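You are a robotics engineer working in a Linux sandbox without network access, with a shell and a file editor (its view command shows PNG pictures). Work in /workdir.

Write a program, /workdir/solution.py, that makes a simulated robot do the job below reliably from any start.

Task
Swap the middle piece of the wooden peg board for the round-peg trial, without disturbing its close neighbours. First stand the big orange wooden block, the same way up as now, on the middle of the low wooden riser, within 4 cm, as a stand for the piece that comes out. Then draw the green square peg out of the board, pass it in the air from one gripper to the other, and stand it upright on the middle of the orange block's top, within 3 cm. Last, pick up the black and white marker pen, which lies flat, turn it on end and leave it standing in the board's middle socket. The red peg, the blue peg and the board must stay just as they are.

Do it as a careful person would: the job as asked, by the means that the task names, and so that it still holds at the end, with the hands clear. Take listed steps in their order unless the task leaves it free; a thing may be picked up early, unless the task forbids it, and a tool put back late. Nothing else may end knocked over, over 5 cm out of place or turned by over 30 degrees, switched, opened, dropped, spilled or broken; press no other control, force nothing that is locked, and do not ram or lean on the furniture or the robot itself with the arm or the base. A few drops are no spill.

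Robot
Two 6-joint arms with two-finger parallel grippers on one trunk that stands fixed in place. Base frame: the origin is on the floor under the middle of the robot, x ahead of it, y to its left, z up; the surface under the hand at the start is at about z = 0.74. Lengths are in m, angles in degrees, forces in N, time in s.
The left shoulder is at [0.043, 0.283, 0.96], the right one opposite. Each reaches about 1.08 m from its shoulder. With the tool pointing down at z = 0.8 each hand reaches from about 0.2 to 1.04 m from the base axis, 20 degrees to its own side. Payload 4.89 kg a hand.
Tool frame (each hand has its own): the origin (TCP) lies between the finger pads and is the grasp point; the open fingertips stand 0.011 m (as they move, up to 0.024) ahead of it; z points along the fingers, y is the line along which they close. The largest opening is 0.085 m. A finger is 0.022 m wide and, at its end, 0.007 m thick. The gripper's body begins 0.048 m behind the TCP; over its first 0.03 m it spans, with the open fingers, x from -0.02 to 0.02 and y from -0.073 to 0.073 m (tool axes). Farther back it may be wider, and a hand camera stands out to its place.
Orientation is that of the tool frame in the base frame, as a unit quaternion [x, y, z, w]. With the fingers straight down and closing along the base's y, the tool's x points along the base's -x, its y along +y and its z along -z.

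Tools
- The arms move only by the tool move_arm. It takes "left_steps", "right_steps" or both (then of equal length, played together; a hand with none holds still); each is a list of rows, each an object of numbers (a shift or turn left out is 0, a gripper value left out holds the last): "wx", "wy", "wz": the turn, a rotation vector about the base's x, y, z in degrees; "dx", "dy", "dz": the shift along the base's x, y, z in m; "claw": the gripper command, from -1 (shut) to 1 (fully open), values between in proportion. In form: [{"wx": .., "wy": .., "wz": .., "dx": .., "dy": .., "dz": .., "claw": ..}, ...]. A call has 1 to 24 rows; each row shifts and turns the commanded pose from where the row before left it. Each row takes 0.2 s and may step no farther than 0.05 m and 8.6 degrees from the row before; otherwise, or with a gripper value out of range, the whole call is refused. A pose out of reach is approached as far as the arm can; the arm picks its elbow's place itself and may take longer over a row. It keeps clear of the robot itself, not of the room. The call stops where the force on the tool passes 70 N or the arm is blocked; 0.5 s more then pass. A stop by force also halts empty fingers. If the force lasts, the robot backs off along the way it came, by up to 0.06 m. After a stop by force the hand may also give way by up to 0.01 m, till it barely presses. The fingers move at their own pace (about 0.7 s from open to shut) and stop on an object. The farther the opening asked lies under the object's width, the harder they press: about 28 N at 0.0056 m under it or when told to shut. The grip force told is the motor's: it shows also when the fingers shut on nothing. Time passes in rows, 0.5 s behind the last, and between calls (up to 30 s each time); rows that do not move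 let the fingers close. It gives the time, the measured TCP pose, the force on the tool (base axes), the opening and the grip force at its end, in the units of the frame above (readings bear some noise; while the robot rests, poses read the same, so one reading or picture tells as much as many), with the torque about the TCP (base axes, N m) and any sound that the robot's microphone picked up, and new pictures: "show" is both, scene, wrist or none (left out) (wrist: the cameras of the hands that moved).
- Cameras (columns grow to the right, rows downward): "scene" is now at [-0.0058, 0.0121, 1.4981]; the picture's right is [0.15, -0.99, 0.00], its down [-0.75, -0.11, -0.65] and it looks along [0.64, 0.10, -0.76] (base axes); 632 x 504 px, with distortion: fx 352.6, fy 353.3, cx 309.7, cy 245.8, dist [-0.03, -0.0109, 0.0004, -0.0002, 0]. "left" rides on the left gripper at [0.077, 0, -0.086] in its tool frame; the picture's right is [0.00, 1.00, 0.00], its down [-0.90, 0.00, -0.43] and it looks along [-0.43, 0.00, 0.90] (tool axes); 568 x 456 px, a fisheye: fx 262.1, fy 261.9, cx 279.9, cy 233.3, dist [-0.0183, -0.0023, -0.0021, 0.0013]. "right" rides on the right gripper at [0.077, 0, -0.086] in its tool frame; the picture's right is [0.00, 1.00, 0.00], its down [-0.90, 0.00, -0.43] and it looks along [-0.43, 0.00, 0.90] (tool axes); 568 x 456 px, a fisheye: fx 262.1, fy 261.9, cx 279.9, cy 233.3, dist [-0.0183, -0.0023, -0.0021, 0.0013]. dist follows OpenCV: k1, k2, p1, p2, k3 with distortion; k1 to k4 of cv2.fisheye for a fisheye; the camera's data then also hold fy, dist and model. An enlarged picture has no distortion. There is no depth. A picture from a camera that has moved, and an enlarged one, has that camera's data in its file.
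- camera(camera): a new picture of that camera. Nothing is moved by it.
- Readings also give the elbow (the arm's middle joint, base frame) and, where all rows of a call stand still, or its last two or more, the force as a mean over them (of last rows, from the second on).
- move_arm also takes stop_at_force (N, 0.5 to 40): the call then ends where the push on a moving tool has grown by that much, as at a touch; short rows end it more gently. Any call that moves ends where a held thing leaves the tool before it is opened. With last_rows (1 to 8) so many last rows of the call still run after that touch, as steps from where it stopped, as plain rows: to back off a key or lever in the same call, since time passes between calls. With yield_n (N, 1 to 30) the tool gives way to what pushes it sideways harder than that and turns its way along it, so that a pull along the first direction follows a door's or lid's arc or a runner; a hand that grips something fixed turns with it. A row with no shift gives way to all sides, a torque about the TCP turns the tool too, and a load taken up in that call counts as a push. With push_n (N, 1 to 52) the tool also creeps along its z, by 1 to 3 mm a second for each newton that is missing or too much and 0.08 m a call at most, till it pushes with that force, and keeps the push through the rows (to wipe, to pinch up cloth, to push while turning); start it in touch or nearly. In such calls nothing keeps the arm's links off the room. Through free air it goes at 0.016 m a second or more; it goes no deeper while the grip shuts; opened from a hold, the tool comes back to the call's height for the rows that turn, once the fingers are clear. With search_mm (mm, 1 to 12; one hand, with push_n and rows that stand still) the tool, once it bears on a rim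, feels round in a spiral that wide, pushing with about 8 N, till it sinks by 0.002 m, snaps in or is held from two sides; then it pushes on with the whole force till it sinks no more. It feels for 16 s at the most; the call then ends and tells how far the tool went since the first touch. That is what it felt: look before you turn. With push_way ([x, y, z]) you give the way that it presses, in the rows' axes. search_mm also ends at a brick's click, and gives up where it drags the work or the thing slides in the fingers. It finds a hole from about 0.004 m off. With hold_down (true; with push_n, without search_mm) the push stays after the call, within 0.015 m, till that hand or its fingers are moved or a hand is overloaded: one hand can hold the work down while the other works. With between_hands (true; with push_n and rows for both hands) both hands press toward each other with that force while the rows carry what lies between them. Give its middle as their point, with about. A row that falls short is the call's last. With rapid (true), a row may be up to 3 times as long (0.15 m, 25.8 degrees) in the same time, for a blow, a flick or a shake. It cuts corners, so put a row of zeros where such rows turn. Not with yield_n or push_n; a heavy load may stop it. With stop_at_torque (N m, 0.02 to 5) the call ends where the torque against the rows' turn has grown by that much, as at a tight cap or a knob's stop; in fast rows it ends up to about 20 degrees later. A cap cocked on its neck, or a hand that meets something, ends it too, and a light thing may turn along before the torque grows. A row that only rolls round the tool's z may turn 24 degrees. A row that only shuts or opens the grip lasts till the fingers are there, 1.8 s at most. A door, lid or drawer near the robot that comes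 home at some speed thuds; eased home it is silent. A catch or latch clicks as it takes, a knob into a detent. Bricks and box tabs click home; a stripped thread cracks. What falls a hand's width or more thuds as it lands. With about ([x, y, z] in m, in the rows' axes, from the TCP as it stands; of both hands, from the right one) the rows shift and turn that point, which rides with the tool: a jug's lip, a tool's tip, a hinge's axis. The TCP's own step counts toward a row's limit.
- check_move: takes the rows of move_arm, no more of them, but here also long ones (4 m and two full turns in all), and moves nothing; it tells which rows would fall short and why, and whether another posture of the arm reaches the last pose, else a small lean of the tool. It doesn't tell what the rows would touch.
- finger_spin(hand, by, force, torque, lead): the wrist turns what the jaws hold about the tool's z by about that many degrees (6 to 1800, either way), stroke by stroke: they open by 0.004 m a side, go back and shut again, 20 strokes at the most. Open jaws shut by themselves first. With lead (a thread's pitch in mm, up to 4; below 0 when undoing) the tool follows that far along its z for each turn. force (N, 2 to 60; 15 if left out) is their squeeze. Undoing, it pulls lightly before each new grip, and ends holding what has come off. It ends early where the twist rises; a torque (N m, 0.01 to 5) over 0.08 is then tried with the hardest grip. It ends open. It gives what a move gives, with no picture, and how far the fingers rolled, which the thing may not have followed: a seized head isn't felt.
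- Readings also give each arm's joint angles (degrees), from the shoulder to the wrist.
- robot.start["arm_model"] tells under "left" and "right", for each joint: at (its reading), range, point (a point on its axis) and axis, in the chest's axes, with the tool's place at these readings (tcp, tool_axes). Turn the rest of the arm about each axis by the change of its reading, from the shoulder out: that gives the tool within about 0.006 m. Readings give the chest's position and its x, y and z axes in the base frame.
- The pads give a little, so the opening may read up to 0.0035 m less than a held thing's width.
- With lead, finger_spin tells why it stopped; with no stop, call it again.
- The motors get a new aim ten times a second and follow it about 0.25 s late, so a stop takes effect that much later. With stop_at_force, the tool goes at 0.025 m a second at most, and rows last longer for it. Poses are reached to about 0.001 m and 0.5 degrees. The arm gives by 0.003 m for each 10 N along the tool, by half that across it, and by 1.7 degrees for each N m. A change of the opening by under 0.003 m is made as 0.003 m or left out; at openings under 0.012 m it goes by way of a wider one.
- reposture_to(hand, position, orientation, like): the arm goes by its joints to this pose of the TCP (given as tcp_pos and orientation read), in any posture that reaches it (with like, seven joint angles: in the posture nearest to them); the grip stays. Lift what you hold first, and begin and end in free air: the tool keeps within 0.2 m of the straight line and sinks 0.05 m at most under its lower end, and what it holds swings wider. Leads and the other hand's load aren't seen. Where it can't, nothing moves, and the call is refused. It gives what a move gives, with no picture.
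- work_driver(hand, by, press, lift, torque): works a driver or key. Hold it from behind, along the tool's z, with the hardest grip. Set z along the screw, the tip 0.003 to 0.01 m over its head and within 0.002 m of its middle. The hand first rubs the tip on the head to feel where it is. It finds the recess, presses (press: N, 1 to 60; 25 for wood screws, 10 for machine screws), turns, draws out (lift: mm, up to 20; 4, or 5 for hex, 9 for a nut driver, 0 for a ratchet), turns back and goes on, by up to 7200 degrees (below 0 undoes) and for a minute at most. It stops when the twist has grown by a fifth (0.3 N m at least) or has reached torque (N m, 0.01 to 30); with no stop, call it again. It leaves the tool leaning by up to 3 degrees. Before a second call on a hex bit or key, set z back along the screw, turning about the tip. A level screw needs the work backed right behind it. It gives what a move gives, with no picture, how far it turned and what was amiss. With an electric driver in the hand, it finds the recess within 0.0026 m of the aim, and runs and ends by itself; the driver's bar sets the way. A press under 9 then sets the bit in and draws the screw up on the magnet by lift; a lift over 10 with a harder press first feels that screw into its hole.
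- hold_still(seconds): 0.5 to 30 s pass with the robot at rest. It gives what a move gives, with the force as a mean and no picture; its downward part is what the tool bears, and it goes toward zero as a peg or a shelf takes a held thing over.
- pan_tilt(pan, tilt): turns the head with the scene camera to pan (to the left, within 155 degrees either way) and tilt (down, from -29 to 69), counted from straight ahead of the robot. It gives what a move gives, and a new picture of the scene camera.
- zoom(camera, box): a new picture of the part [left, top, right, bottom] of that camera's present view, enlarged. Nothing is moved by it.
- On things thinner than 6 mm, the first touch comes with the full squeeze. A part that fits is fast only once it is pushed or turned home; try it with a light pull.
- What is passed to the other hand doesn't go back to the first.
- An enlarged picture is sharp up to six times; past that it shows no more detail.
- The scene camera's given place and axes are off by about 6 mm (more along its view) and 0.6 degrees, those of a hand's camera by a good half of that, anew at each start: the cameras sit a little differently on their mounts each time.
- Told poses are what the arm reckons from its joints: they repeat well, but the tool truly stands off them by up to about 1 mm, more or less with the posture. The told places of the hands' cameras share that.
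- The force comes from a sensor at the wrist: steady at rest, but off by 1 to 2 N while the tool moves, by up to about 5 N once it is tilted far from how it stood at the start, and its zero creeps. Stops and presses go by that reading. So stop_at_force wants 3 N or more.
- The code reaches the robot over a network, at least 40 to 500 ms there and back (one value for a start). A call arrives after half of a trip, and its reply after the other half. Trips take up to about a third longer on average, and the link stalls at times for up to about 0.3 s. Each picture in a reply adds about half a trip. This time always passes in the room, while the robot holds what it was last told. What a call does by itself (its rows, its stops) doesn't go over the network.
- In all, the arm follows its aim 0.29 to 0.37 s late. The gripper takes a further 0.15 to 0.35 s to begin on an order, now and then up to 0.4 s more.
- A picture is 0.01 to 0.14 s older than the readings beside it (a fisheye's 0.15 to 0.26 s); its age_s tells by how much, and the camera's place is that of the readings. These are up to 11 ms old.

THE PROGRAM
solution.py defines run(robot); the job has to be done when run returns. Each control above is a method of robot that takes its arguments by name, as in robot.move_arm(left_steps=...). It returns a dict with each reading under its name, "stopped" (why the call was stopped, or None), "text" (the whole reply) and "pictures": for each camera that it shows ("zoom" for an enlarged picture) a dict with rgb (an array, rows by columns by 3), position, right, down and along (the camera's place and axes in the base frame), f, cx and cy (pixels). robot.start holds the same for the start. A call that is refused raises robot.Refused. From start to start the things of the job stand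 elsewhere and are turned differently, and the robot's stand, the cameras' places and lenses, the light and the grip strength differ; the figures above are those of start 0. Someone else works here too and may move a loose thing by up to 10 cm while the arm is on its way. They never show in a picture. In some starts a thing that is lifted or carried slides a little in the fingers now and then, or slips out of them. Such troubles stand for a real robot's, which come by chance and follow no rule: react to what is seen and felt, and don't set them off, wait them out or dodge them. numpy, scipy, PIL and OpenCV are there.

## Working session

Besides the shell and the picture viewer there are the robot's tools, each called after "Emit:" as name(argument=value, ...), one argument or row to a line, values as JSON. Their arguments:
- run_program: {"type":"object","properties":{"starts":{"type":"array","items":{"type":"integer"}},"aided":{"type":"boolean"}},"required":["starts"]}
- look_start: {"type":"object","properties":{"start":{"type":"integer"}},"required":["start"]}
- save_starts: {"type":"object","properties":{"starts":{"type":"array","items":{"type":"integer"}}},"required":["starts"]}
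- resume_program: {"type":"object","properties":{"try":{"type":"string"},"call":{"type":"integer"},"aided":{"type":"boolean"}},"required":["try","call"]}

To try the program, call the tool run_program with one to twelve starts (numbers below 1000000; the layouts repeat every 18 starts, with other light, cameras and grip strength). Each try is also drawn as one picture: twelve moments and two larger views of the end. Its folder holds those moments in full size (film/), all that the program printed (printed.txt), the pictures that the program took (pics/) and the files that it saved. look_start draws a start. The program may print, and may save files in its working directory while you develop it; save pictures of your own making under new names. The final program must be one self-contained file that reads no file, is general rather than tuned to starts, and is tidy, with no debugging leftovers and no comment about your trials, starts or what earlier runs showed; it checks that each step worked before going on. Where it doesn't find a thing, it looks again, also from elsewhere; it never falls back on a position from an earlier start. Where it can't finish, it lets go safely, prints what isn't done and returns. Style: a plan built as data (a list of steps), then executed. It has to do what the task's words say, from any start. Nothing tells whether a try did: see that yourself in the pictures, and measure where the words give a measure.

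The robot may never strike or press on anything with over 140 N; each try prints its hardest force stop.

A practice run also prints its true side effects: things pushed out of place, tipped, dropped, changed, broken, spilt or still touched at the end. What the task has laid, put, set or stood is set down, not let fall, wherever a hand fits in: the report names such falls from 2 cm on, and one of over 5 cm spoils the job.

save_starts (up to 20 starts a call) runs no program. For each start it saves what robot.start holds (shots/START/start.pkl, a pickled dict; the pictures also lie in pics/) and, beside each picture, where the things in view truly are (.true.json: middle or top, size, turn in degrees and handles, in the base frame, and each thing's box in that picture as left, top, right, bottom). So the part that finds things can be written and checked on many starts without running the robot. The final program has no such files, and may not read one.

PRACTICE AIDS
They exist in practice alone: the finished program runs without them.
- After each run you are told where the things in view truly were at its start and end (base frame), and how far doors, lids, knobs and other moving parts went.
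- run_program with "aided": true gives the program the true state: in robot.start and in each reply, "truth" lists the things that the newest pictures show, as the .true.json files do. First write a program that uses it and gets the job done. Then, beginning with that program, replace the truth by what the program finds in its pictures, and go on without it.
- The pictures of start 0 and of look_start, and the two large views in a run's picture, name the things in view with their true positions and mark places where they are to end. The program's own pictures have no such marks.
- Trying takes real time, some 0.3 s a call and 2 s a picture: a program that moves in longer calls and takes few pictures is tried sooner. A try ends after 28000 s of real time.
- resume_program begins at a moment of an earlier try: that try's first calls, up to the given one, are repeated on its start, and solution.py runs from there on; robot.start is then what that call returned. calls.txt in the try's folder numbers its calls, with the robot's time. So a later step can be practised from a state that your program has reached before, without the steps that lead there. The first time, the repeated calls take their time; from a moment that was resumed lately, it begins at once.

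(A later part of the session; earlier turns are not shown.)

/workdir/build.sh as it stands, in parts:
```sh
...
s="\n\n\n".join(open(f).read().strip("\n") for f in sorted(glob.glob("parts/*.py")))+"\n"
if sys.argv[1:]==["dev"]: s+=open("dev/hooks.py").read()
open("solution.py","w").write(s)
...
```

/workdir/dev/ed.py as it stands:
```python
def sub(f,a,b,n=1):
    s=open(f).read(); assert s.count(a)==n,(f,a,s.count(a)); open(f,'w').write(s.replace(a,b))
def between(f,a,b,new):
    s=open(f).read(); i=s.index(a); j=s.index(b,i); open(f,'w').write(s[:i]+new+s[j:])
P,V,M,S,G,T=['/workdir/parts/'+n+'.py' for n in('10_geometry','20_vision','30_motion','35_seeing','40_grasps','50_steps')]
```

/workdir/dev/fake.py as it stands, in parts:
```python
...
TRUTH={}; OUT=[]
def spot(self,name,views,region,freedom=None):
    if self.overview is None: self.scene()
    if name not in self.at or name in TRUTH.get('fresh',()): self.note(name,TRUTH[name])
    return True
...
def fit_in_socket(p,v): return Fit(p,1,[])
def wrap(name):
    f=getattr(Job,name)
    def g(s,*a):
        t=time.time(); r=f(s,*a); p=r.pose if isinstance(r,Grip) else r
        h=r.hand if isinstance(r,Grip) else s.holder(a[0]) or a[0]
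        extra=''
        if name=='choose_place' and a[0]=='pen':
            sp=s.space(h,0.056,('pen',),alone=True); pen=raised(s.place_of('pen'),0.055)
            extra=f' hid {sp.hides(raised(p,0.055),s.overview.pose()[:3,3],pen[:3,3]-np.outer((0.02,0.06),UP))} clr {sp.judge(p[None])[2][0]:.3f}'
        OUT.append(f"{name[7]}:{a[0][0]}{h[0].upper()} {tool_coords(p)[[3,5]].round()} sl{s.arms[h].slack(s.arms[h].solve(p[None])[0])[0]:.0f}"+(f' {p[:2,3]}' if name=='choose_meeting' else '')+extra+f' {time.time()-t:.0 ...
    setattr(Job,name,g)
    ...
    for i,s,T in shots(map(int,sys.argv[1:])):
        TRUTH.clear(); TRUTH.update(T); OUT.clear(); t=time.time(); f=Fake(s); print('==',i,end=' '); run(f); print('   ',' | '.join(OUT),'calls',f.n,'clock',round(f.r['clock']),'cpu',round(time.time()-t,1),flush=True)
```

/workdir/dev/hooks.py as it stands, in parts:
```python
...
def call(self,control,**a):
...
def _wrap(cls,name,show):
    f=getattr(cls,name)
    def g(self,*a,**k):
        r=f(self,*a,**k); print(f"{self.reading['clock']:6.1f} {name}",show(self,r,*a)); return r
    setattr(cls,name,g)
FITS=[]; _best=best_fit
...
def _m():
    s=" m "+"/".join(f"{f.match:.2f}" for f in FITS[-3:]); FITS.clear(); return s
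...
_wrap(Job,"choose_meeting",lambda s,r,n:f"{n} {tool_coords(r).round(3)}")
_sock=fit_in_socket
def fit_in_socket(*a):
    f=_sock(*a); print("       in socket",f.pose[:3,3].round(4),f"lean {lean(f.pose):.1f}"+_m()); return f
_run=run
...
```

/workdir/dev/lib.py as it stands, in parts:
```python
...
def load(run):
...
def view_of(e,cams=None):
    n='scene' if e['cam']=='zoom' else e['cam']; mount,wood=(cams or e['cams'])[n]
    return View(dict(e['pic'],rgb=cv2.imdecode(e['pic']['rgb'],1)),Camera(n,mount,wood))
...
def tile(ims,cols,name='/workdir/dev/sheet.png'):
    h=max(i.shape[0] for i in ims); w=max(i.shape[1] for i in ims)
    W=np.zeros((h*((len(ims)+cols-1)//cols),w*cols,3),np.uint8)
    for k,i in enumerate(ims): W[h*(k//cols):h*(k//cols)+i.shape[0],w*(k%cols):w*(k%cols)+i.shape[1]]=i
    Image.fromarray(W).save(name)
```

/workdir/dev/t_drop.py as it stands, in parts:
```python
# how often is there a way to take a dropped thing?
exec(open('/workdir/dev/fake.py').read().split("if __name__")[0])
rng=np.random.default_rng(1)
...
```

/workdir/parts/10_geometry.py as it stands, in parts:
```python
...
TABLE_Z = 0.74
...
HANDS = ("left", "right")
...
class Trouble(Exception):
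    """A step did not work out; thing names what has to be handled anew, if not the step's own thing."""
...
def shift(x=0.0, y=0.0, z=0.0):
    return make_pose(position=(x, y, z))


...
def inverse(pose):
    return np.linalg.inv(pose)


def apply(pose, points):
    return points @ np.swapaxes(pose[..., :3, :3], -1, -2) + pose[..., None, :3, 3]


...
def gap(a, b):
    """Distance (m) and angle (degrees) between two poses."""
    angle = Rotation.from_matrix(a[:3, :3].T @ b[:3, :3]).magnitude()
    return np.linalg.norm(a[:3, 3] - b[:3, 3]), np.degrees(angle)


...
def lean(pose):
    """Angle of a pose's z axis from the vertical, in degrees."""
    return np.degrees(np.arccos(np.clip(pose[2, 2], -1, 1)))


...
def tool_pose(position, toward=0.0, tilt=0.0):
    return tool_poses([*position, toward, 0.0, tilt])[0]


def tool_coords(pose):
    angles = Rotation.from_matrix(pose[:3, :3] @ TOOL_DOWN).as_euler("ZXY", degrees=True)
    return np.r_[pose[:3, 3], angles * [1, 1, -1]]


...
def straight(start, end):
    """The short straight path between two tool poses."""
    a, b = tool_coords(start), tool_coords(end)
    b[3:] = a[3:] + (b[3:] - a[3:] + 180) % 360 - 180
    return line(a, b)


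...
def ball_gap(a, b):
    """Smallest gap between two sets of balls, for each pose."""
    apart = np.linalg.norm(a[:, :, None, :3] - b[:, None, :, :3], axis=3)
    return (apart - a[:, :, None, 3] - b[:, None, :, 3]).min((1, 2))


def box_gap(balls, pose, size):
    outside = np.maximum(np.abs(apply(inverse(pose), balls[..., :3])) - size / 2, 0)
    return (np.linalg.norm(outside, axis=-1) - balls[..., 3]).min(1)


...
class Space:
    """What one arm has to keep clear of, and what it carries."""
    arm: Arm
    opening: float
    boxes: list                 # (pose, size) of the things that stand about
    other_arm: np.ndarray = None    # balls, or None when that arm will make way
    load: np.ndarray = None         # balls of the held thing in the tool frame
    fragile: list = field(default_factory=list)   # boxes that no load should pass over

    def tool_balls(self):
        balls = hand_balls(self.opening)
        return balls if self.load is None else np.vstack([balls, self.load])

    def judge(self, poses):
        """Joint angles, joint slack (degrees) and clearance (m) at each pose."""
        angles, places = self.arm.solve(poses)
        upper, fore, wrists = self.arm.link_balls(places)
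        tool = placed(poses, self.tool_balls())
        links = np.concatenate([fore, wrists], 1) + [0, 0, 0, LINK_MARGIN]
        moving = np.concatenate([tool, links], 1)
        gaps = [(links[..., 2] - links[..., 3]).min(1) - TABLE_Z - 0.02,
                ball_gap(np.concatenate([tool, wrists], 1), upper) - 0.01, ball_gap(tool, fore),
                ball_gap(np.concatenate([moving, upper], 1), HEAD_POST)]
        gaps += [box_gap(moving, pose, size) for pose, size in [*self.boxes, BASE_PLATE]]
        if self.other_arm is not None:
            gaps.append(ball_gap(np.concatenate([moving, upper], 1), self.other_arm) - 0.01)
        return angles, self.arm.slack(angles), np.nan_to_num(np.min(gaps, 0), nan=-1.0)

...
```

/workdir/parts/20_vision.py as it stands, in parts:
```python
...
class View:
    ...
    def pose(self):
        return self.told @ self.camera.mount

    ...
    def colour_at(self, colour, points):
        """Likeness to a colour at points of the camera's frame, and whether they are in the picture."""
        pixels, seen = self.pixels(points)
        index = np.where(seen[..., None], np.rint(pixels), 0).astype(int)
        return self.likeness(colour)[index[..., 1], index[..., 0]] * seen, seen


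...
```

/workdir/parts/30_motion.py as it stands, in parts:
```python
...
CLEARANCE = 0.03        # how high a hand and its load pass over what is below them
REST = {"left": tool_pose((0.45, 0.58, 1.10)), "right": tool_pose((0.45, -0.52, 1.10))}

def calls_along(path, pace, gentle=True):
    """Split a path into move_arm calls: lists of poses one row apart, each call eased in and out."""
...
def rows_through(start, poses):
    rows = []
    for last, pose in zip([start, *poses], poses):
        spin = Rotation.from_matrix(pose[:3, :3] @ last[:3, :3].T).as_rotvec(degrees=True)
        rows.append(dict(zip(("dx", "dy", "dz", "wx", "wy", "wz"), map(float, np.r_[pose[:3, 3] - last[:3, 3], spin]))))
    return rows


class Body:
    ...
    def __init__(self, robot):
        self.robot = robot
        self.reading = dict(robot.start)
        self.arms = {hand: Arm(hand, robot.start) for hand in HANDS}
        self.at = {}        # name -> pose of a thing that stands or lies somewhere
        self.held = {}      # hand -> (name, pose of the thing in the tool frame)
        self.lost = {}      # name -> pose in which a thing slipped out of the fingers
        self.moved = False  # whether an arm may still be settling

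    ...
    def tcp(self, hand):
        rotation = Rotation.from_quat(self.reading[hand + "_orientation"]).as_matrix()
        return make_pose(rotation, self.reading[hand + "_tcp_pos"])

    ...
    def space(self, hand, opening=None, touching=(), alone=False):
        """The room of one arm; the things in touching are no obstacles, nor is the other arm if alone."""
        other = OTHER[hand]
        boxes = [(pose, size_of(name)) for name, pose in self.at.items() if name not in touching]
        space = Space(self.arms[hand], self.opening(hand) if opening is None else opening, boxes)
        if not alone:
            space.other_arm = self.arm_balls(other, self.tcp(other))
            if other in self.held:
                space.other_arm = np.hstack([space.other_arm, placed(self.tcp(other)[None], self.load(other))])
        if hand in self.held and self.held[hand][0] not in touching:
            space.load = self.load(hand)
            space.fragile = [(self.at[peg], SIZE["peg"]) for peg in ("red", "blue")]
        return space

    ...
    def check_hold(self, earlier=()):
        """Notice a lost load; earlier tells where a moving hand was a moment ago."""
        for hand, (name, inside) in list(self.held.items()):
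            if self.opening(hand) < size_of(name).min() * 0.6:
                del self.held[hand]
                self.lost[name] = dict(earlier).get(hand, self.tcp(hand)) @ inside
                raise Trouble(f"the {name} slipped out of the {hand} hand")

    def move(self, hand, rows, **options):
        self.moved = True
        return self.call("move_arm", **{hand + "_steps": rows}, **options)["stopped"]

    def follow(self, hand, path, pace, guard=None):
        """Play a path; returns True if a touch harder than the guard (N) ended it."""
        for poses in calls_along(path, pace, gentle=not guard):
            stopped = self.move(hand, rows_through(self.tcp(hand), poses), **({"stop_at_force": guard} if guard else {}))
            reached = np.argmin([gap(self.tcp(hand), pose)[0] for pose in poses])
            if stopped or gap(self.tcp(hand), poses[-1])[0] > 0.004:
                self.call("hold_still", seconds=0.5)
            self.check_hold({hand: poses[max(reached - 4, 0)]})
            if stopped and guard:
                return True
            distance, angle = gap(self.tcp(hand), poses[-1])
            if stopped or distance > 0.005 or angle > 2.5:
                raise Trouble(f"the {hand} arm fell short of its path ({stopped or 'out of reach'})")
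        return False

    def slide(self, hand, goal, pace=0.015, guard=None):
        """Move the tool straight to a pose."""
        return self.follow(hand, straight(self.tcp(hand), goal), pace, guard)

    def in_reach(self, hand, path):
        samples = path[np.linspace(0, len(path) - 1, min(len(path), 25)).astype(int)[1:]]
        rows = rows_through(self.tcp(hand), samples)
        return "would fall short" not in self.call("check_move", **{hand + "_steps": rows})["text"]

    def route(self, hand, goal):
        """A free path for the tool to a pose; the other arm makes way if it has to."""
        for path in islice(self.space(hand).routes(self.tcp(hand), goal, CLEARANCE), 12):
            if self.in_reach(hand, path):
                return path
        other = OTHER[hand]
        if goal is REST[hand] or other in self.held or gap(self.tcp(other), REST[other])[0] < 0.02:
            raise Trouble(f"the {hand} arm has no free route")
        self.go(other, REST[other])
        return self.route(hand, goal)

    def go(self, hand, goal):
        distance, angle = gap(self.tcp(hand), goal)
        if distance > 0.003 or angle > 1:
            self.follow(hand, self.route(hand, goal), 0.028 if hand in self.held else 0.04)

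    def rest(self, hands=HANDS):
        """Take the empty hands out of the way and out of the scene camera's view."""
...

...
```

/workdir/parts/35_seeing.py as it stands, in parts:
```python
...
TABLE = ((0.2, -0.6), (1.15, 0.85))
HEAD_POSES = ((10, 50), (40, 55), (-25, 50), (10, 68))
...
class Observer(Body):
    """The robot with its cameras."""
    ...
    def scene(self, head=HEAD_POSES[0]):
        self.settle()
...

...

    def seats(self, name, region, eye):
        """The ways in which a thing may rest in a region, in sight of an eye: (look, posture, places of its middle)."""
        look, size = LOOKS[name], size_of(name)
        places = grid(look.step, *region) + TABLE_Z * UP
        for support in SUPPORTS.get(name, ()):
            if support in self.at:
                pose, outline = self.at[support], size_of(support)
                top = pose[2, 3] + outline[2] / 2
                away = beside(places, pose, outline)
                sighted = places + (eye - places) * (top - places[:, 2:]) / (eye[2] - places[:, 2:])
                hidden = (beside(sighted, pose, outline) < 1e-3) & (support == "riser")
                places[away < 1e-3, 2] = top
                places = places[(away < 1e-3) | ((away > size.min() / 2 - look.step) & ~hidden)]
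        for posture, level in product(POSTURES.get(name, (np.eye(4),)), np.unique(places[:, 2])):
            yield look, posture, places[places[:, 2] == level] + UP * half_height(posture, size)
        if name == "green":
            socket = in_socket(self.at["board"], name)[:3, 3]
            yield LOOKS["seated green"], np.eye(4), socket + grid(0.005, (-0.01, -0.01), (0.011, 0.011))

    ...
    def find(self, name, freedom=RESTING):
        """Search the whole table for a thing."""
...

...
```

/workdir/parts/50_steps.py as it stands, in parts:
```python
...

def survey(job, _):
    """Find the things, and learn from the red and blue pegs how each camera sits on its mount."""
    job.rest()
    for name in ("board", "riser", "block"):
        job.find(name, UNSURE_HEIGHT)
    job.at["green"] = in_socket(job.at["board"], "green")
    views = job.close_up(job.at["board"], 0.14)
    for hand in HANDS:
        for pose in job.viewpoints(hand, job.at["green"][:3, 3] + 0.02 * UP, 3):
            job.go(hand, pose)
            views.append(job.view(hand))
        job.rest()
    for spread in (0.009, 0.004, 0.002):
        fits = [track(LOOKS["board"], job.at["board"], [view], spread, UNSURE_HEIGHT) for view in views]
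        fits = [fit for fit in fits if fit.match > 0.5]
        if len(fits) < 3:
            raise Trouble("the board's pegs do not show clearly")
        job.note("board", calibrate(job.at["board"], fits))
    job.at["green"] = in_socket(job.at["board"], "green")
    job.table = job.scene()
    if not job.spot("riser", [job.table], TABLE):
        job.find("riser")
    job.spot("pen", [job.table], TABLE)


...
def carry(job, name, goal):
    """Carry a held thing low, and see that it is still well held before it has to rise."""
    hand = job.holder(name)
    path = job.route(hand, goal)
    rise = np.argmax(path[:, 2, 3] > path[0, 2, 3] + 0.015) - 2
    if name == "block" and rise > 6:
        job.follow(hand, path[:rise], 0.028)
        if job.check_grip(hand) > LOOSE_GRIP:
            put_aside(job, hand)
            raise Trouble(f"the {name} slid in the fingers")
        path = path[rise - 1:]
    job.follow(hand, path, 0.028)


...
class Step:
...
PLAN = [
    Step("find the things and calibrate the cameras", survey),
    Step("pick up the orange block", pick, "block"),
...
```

View /workdir/dev/sheet.png

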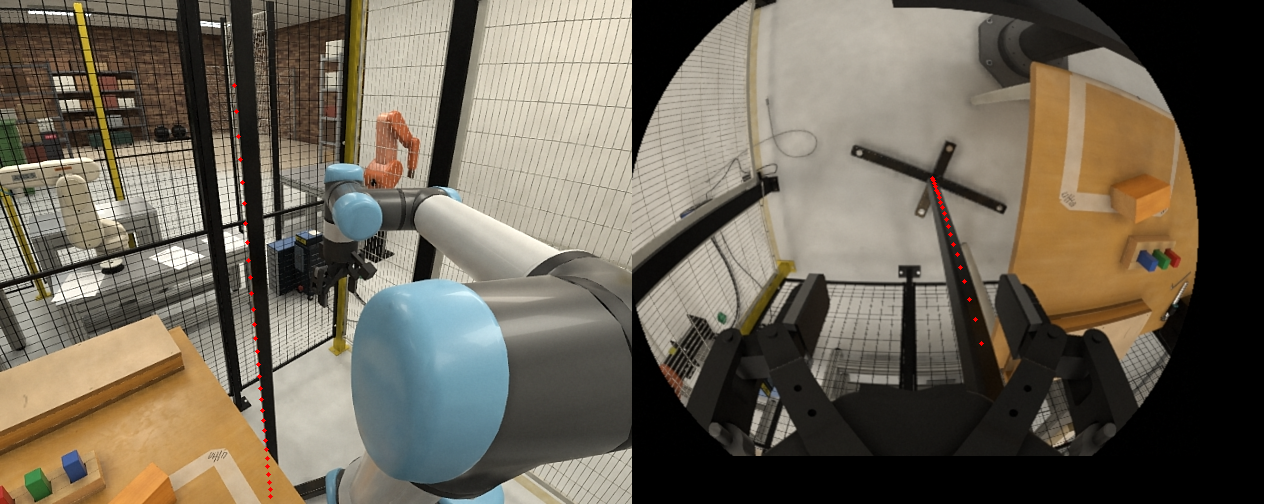

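```bash
cd /workdir && for s in 0 13 16; do grep -v '^\s*$' runs/009_start$s/printed.txt | grep -B3 -A2 'slid in the' | cut -c1-140; echo; done; grep -v '^\s*$' runs/009_start2/printed.txt | tail -16 | cut -c1-140;  grep -v '^\s*$' runs/009_start0/printed.txt | grep -B3 -A3 '174.7   TRUE' | cut -c1-140
```

```text
 116.3 grasp right block True 0.0551
 120.4 check_grip right block slid 24.8 lean 0.9 err [-0.8 -0.6 -0.3] true tilt 1 m 0.59
 124.3   stopped: pick/set_down stopped in row 4 (right hand): the force on the tool changed by as much as was asked; the 
pick up the orange block: the block slid in the fingers
 140.0 spot block True err [ 0.7 -0.3  0.3] true tilt 0 m 1.00/0.96
 140.0 choose_grip block right [  0.385  -0.15    0.807 -52.269  -0.011  -0.054] False

 223.5 grasp left green True 0.0299
 226.8 check_grip left green slid 29.2 lean 2.5 err [ 2.5 -0.9 -3. ] true tilt 2 m 0.98
 230.1   stopped: pick/set_down stopped in row 3 (left hand): the force on the tool changed by as much as was asked; the c
draw the green peg out of the board: the green slid in the fingers
 244.1 spot green True err [-0.1 -0.3  0.4] true tilt 0 m 0.86/1.00/0.62
 244.1 choose_grip green left [  0.52    0.005   0.821 174.155   0.026 -22.057] False

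 278.0 grasp left green True 0.03
 282.2 check_grip left green slid 12.9 lean 0.4 err [ 1.1  1.3 -0.6] true tilt 1 m 0.88
 288.9   stopped: pick/set_down stopped in row 17 (left hand): the force on the tool changed by as much as was asked; the 
draw the green peg out of the board: the green slid in the fingers
 305.2 spot green True err [0.5 1.2 0.3] true tilt 0 m 0.71/0.70/0.98
 305.2 choose_grip green right [  0.629   0.      0.833 -90.544   0.001 -11.982] False

 290.0 choose_grip pen left [  0.667   0.227   0.767  83.983   0.    -45.007] False
       in socket [ 0.608  -0.0713  0.817 ] lean 30.6 m 0.95/0.39/0.23
 303.9 spot pen True err [1.2 1.9 0.1] true tilt 18 m 
 303.9 choose_grip pen left [  0.661   0.165   0.767 -96.162   0.    -45.011] False
       in socket [ 0.5783 -0.0656  0.8094] lean 40.2 m 0.79/0.00/0.00
 317.3 spot pen True err [ 0.2 -0.5  0.4] true tilt 18 m 
 322.4 still_there pen True m 0.77
 328.5 grasp left pen True 0.0168
 331.9 check_grip left pen slid 1.8 lean 89.6 err [ 0.8 -0.6  2.5] true tilt 19 m 0.39
 331.9 choose_place pen [  0.593  -0.084   0.832 -90.163   0.028  44.533]
 340.1 check_grip left pen slid 2.5 lean 0.7 err [0.9 0.3 0.1] true tilt 89 m 0.67
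 349.3   stopped: put stopped in row 11 (left hand): the force on the tool changed by as much as was asked; the 
       in socket [ 0.5922 -0.1002  0.8196] lean 0.9 m 0.74/0.34
       in socket [ 0.5917 -0.1001  0.8199] lean 1.6 m 1.00/0.95/0.68
The job is done.
..........
 161.4 grasp right block True 0.0551
 164.8 check_grip right block slid 0.9 lean 0.8 err [ 0.3 -0.4  0.7] true tilt 0 m 0.44
 164.8 choose_place block [  0.819  -0.188   0.88  -29.902   0.843  -0.006]
 174.7   TRUE SLIDE block in right [ 0. -0. 22.] -> [ 3. -1. 52.] tilt 0 z 0.859 put/carry
 175.9 check_grip right block slid 32.9 lean 0.8 err [ 0.1 -0.  -0.8] true tilt 0 m 0.59
 181.5 check_grip right block slid 0.5 lean 0.6 err [-0.5 -0.8 -1.7] true tilt 1 m 0.59
 190.1   stopped: put stopped in row 11 (right hand): the force on the tool changed by as much as was asked; the
```

```bash
cd /workdir && python3 - <<'PY'
exec(open('/workdir/dev/lib.py').read())
L=load('009_start2'); es=[e for e in L if 278<e['clock']<325]
ims=[]
for e in es:
    print(e['clock'],e['tag'],e['cam'],e['R']['pen']['centre'],e['R']['pen']['tilt'],e['R']['pen']['yaw'])
    ims.append(cv2.resize(view_of(e).lens['rgb'],(426,342),interpolation=cv2.INTER_AREA))
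tile(ims[:6],3)
PY
```

```text
280.3 pick/aim left [0.626, 0.212, 0.749] 0 -101.0
285.2 pick/aim/still_there left [0.661, 0.175, 0.749] 18 -96.0
290.0 pick/aim left [0.661, 0.175, 0.749] 18 -96.0
303.9 pick/aim left [0.661, 0.175, 0.749] 18 -96.0
317.3 pick/aim left [0.661, 0.175, 0.749] 18 -96.0
322.4 pick/aim/still_there left [0.661, 0.175, 0.749] 18 -96.0
```

View /workdir/dev/sheet.png

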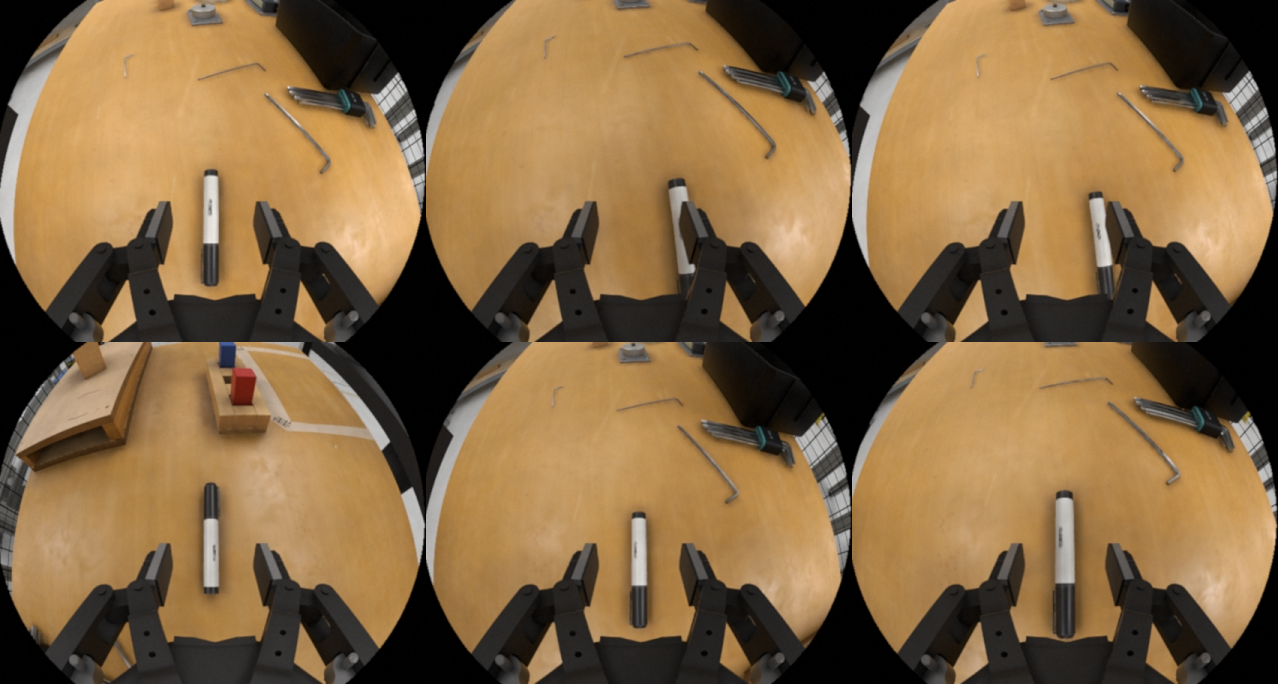

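```bash
cd /workdir && python3 - <<'PY'
exec(open('dev/ed.py').read())
sub(P,'''    boxes: list                 # (pose, size) of the things that stand about
''','''    boxes: list                     # (pose, size) of the things that stand about
    walls: list                     # the same for what cannot be passed over
''')
sub(P,'''        if self.other_arm is not None:
            gaps.append(ball_gap(np.concatenate([moving, upper], 1), self.other_arm) - 0.01)
''','''        whole = np.concatenate([moving, upper], 1)
        gaps += [box_gap(whole, pose, size) for pose, size in self.walls]
        if self.other_arm is not None:
            gaps.append(ball_gap(whole, self.other_arm) - 0.01)
''')
sub(M,'tool_pose((0.45, -0.52, 1.10))','tool_pose((0.39, -0.50, 1.10))')
sub(M,'''        self.moved = False  #''','''        self.walls = []     # (pose, size) of the rooms that the arms keep out of
        self.moved = False  #''')
sub(M,'else opening, boxes)','else opening, boxes, self.walls)')
between(M,'    def follow(','    def in_reach','''    def follow(self, hand, path, pace, guard=None):
        """Play a path; returns True if a block, or a touch harder than the guard (N), ended it."""
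        options = {"stop_at_force": guard} if guard else {}
        for poses in calls_along(path, pace, gentle=not guard):
            stopped = self.move(hand, rows_through(self.tcp(hand), poses), **options)
            earlier = poses[max(self.progress(hand, poses) - 4, 0)]
            if stopped or gap(self.tcp(hand), poses[-1])[0] > 0.004:
                self.call("hold_still", seconds=0.5)
            self.check_hold({hand: earlier})
            if stopped:
                return True
            distance, angle = gap(self.tcp(hand), poses[-1])
            if distance > 0.005 or angle > 2.5:
                raise Trouble(f"the {hand} arm fell short of its path")
        return False

    def progress(self, hand, poses):
        """The index of the pose that the tool is nearest to."""
        return int(np.argmin(np.linalg.norm((poses - self.tcp(hand))[:, :3] * [0.1, 0.1, 0.1, 1], axis=(1, 2))))

    def slide(self, hand, goal, pace=0.015, guard=None):
        """Move the tool straight to a pose; returns True if it felt the touch that it was guarded for."""
        stopped = self.follow(hand, straight(self.tcp(hand), goal), pace, guard)
        if stopped and not guard:
            raise Trouble(f"the {hand} arm was stopped")
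        return stopped

    def travel(self, hand, path):
        """Follow a route. If something unseen is in the way, back off and keep clear of that spot from then on."""
        if self.follow(hand, path, 0.028 if hand in self.held else 0.04):
            self.walls.append((shift(*self.tcp(hand)[:3, 3]), np.array([0.02, 0.02, 0.2])))
            back = path[:self.progress(hand, path) + 1][:-14:-1]
            self.follow(hand, np.array([self.tcp(hand), *back]), 0.015)
            raise Trouble(f"the {hand} arm met something in its way")

''')
sub(M,'''            self.follow(hand, self.route(hand, goal), 0.028 if hand in self.held else 0.04)''','''            self.travel(hand, self.route(hand, goal))''')
sub(T,'job.follow(hand, path[:rise], 0.028)','job.travel(hand, path[:rise])')
sub(T,'job.follow(hand, path, 0.028)','job.travel(hand, path)')
sub(S,'''    def seats(self''','''    def fence_off(self):
        """Keep the arms from reaching out past the table's right edge, where other equipment stands."""
        view, sides = self.scene(HEAD_POSES[2]), np.arange(0, -1, -0.01)
        points = np.array([[(x, y, TABLE_Z) for x in np.arange(0.45, 0.75, 0.02)] for y in sides])
        wood = view.colour_at("wood", apply(inverse(view.pose()), points))[0].mean(1)
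        edge = sides[wood > 0.5].min(initial=-0.3)
        self.walls.append((shift(1.02, edge - 0.56, 1.0), np.array([1.0, 1.0, 2.0])))

    def seats(self''')
between(T,'def survey','    for name in ("board", "riser"','''def make_room(job, _):
    """Draw the hands in before they swing aside, and see how far the table reaches."""
    for hand in HANDS:
        job.go(hand, shift(x=min(0.42 - job.tcp(hand)[0, 3], 0)) @ job.tcp(hand))
    job.rest()
    job.table = job.scene()
    job.fence_off()


def survey(job, _):
    """Find the things, and learn from the red and blue pegs how each camera sits on its mount."""
''')
sub(T,'''    job.table = job.scene()
    if not job.spot("riser", [job.table], TABLE):
        job.find("riser")
    job.spot("pen", [job.table], TABLE)
''','''    job.find("riser")
    job.spot("pen", [job.scene()], TABLE)
''')
sub(T,'''    Step("find the things and''','''    Step("take the arms out of the view", make_room),
    Step("find the things and''')
s=open('dev/fake.py').read()
s=s.replace("def wrap(name):","""OFF=[-.15,-.15,-.2,-.05,-.2,-.1,-.2,-.1,-.05,-.25,-.15,-.3,-.05,-.2,0,-.1,-.25,0]; CUR=[0]
Observer.fence_off=lambda s:s.walls.append((shift(1.02,-.315+OFF[CUR[0]%18]-.56,1),np.array([1,1,2.])))
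def wrap(name):""").replace("TRUTH.clear();","CUR[0]=i; TRUTH.clear();")
open('dev/fake.py','w').write(s)
s=open('dev/hooks.py').read()
s=s.replace("_sock=fit_in_socket",'''_wrap(Observer,"fence_off",lambda s,r:f"edge {s.walls[-1][0][1,3]+.56:.2f}")
_wrap(Job,"choose_spot",lambda s,r,n:f"{n} {tool_coords(r).round(3)}")
_sock=fit_in_socket''').replace('''print("       in socket",f.pose[:3,3].round(4),f"lean {lean(f.pose):.1f}"+_m()); return f''','''(f.match>.4) and print("       in socket",f.pose[:3,3].round(4),f"lean {lean(f.pose):.1f} match {f.match:.2f}"); FITS[-2:]=[f]; return f''')
open('dev/hooks.py','w').write(s)
PY
(python3 dev/fake.py 0 1 2 3 4 5 6 7 8 > /tmp/a.txt &  python3 dev/fake.py 9 10 11 12 13 14 15 16 17 > /tmp/b.txt; wait); cat /tmp/a.txt /tmp/b.txt | sed 's/ [0-9]*s |/|/g; s/ hid False//' | cut -c1-230
```

```text
== 0 The job is done.
    g:bR [-52.  -0.] sl29| p:bR [-70.  -0.] sl51| g:gR [-90. -12.] sl50| m:rR [ 20. -12.] sl35 [0.56 0.2 ]| p:gL [-50.  65.] sl52| g:pL [-84. -45.] sl32| p:pL [-90.  45.] sl36 clr 0.022 0s calls 100 clock 142 cpu 5.5
== 1 The job is done.
    g:bR [ 33. -18.] sl48| p:bR [-110.  -18.] sl37| g:gL [ 90. -12.] sl58| m:lL [ 80. -12.] sl27 [0.36 0.16]| p:gR [20. 65.] sl62| g:pR [-166.  -45.] sl22| p:pR [90. 45.] sl33 clr 0.022 0s calls 102 clock 146 cpu 5.9
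== 2 The job is done.
    g:bR [ 78. -18.] sl40| p:bR [120. -18.] sl36| g:gL [ 90. -12.] sl54| m:lL [ 70. -12.] sl46 [0.48 0.12]| p:gR [10. 65.] sl63| g:pL [-101.  -45.] sl32| p:pL [-90.  45.] sl36 clr 0.022 0s calls 101 clock 141 cpu 6.1
== 3 The job is done.
    g:bL [-37. -18.] sl60| p:bL [120. -18.] sl33| g:gR [-90. -12.] sl48| m:rR [  0. -12.] sl68 [ 0.64 -0.08]| p:gL [-10.  65.] sl58| g:pL [-87. -45.] sl28| p:pL [-90.  45.] sl34 clr 0.022 0s calls 99 clock 140 cpu 5.8
== 4 The job is done.
    g:bR [ 48. -18.] sl41| p:bR [130. -18.] sl36| g:gR [-90. -12.] sl63| m:rR [-80. -12.] sl32 [ 0.4  -0.16]| p:gL [-50.  65.] sl40| g:pL [ 25. -45.] sl29| p:pL [-90.  45.] sl34 clr 0.022 0s calls 100 clock 141 cpu 6.0
== 5 The job is done.
    g:bR [57. -0.] sl33| p:bR [30. -0.] sl48| g:gL [ 90. -12.] sl54| m:lL [ 10. -12.] sl59 [0.56 0.24]| p:gR [20. 65.] sl63| g:pL [ 70. -45.] sl25| p:pL [-90.  45.] sl34 clr 0.022 0s calls 99 clock 140 cpu 5.8
== 6 The job is done.
    g:bR [ 61. -18.] sl52| p:bR [-140.  -18.] sl29| g:gL [ 90. -12.] sl61| m:lL [ 10. -12.] sl66 [0.6  0.24]| p:gR [30. 65.] sl51| g:pR [125. -45.] sl36| p:pR [90. 45.] sl33 clr 0.022 0s calls 101 clock 145 cpu 5.5
== 7 The job is done.
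    g:bL [ 13. -44.] sl57| p:bL [130. -44.] sl27| g:gR [-90. -12.] sl45| m:rR [-80. -12.] sl32 [ 0.4  -0.16]| p:gL [-50.  65.] sl37| g:pL [-21. -45.] sl47| p:pL [-90.  45.] sl34 clr 0.022 0s calls 101 clock 143 cpu 4.8
== 8 The job is done.
    g:bL [ 13. -36.] sl50| p:bL [140. -36.] sl23| g:gR [-90. -12.] sl31| m:rR [  0. -12.] sl73 [0.56 0.  ]| p:gL [-30.  65.] sl50| g:pL [ 90. -45.] sl48| p:pL [90. 45.] sl33 clr 0.022 0s calls 102 clock 140 cpu 4.5
== 9 The job is done.
    g:bR [-102.   -0.] sl38| p:bR [-120.   -0.] sl43| g:gL [ 90. -12.] sl49| m:lL [ 70. -12.] sl52 [0.52 0.12]| p:gR [20. 65.] sl53| g:pL [-128.  -45.] sl25| p:pL [-90.  45.] sl38 clr 0.022 0s calls 101 clock 146 cpu 5.9
== 10 The job is done.
    g:bR [ 93. -18.] sl31| p:bR [150. -18.] sl29| g:gL [ 90. -12.] sl55| m:lL [ 70. -12.] sl55 [0.56 0.16]| p:gR [-10.  65.] sl58| g:pL [ 70. -45.] sl20| p:pL [-90.  45.] sl36 clr 0.022 0s calls 102 clock 146 cpu 5.4
== 11 The job is done.
    g:bR [-55.  -0.] sl29| p:bR [-70.  -0.] sl30| g:gL [ 90. -12.] sl55| m:lL [ 10. -12.] sl61 [0.56 0.2 ]| p:gR [-0. 65.] sl63| g:pL [ -3. -45.] sl37| p:pL [-90.  45.] sl36 clr 0.022 0s calls 101 clock 141 cpu 5.3
== 12 The job is done.
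    g:bL [ 13. -28.] sl37| p:bL [130. -28.] sl33| g:gR [-90. -12.] sl47| m:rR [-60. -12.] sl66 [ 0.56 -0.04]| p:gL [-40.  65.] sl46| g:pL [-126.  -45.] sl22| p:pL [-90.  45.] sl34 clr 0.022 0s calls 98 clock 139 cpu 4.4
== 13 The job is done.
    g:bR [ 94. -36.] sl50| p:bR [-140.  -36.] sl23| g:gL [ 90. -12.] sl67| m:lL [ 70. -12.] sl46 [0.48 0.12]| p:gR [40. 65.] sl45| g:pL [ 12. -45.] sl68| p:pL [-90.  45.] sl33 clr 0.022 0s calls 101 clock 145 cpu 3.9
== 14 The job is done.
    g:bL [-71. -36.] sl58| p:bL [130. -36.] sl27| g:gR [-90. -12.] sl52| m:rR [-80. -12.] sl32 [ 0.4  -0.16]| p:gL [-40.  65.] sl51| g:pL [ 59. -45.] sl25| p:pL [90. 45.] sl37 clr 0.022 0s calls 101 clock 145 cpu 4.2
== 15 The job is done.
    g:bL [ 13. -44.] sl57| p:bL [130. -44.] sl28| g:gR [-90. -12.] sl43| m:rR [-80. -12.] sl32 [ 0.4  -0.16]| p:gL [-50.  65.] sl37| g:pL [ 42. -45.] sl60| p:pL [-90.  45.] sl34 clr 0.022 0s calls 101 clock 140 cpu 5.2
== 16 The job is done.
    g:bR [ 13. -18.] sl66| p:bR [-140.  -18.] sl27| g:gL [ 90. -12.] sl63| m:lL [ 10. -12.] sl71 [0.64 0.28]| p:gR [30. 65.] sl53| g:pR [151. -45.] sl30| p:pR [90. 45.] sl34 clr 0.022 0s calls 102 clock 145 cpu 6.0
== 17 The job is done.
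    g:bL [ 13. -44.] sl56| p:bL [130. -44.] sl29| g:gR [-90. -12.] sl40| m:rR [-60. -12.] sl66 [ 0.56 -0.04]| p:gL [-40.  65.] sl44| g:pL [-111.  -45.] sl32| p:pL [-90.  45.] sl34 clr 0.022 0s calls 101 clock 143 cpu 4.4
```

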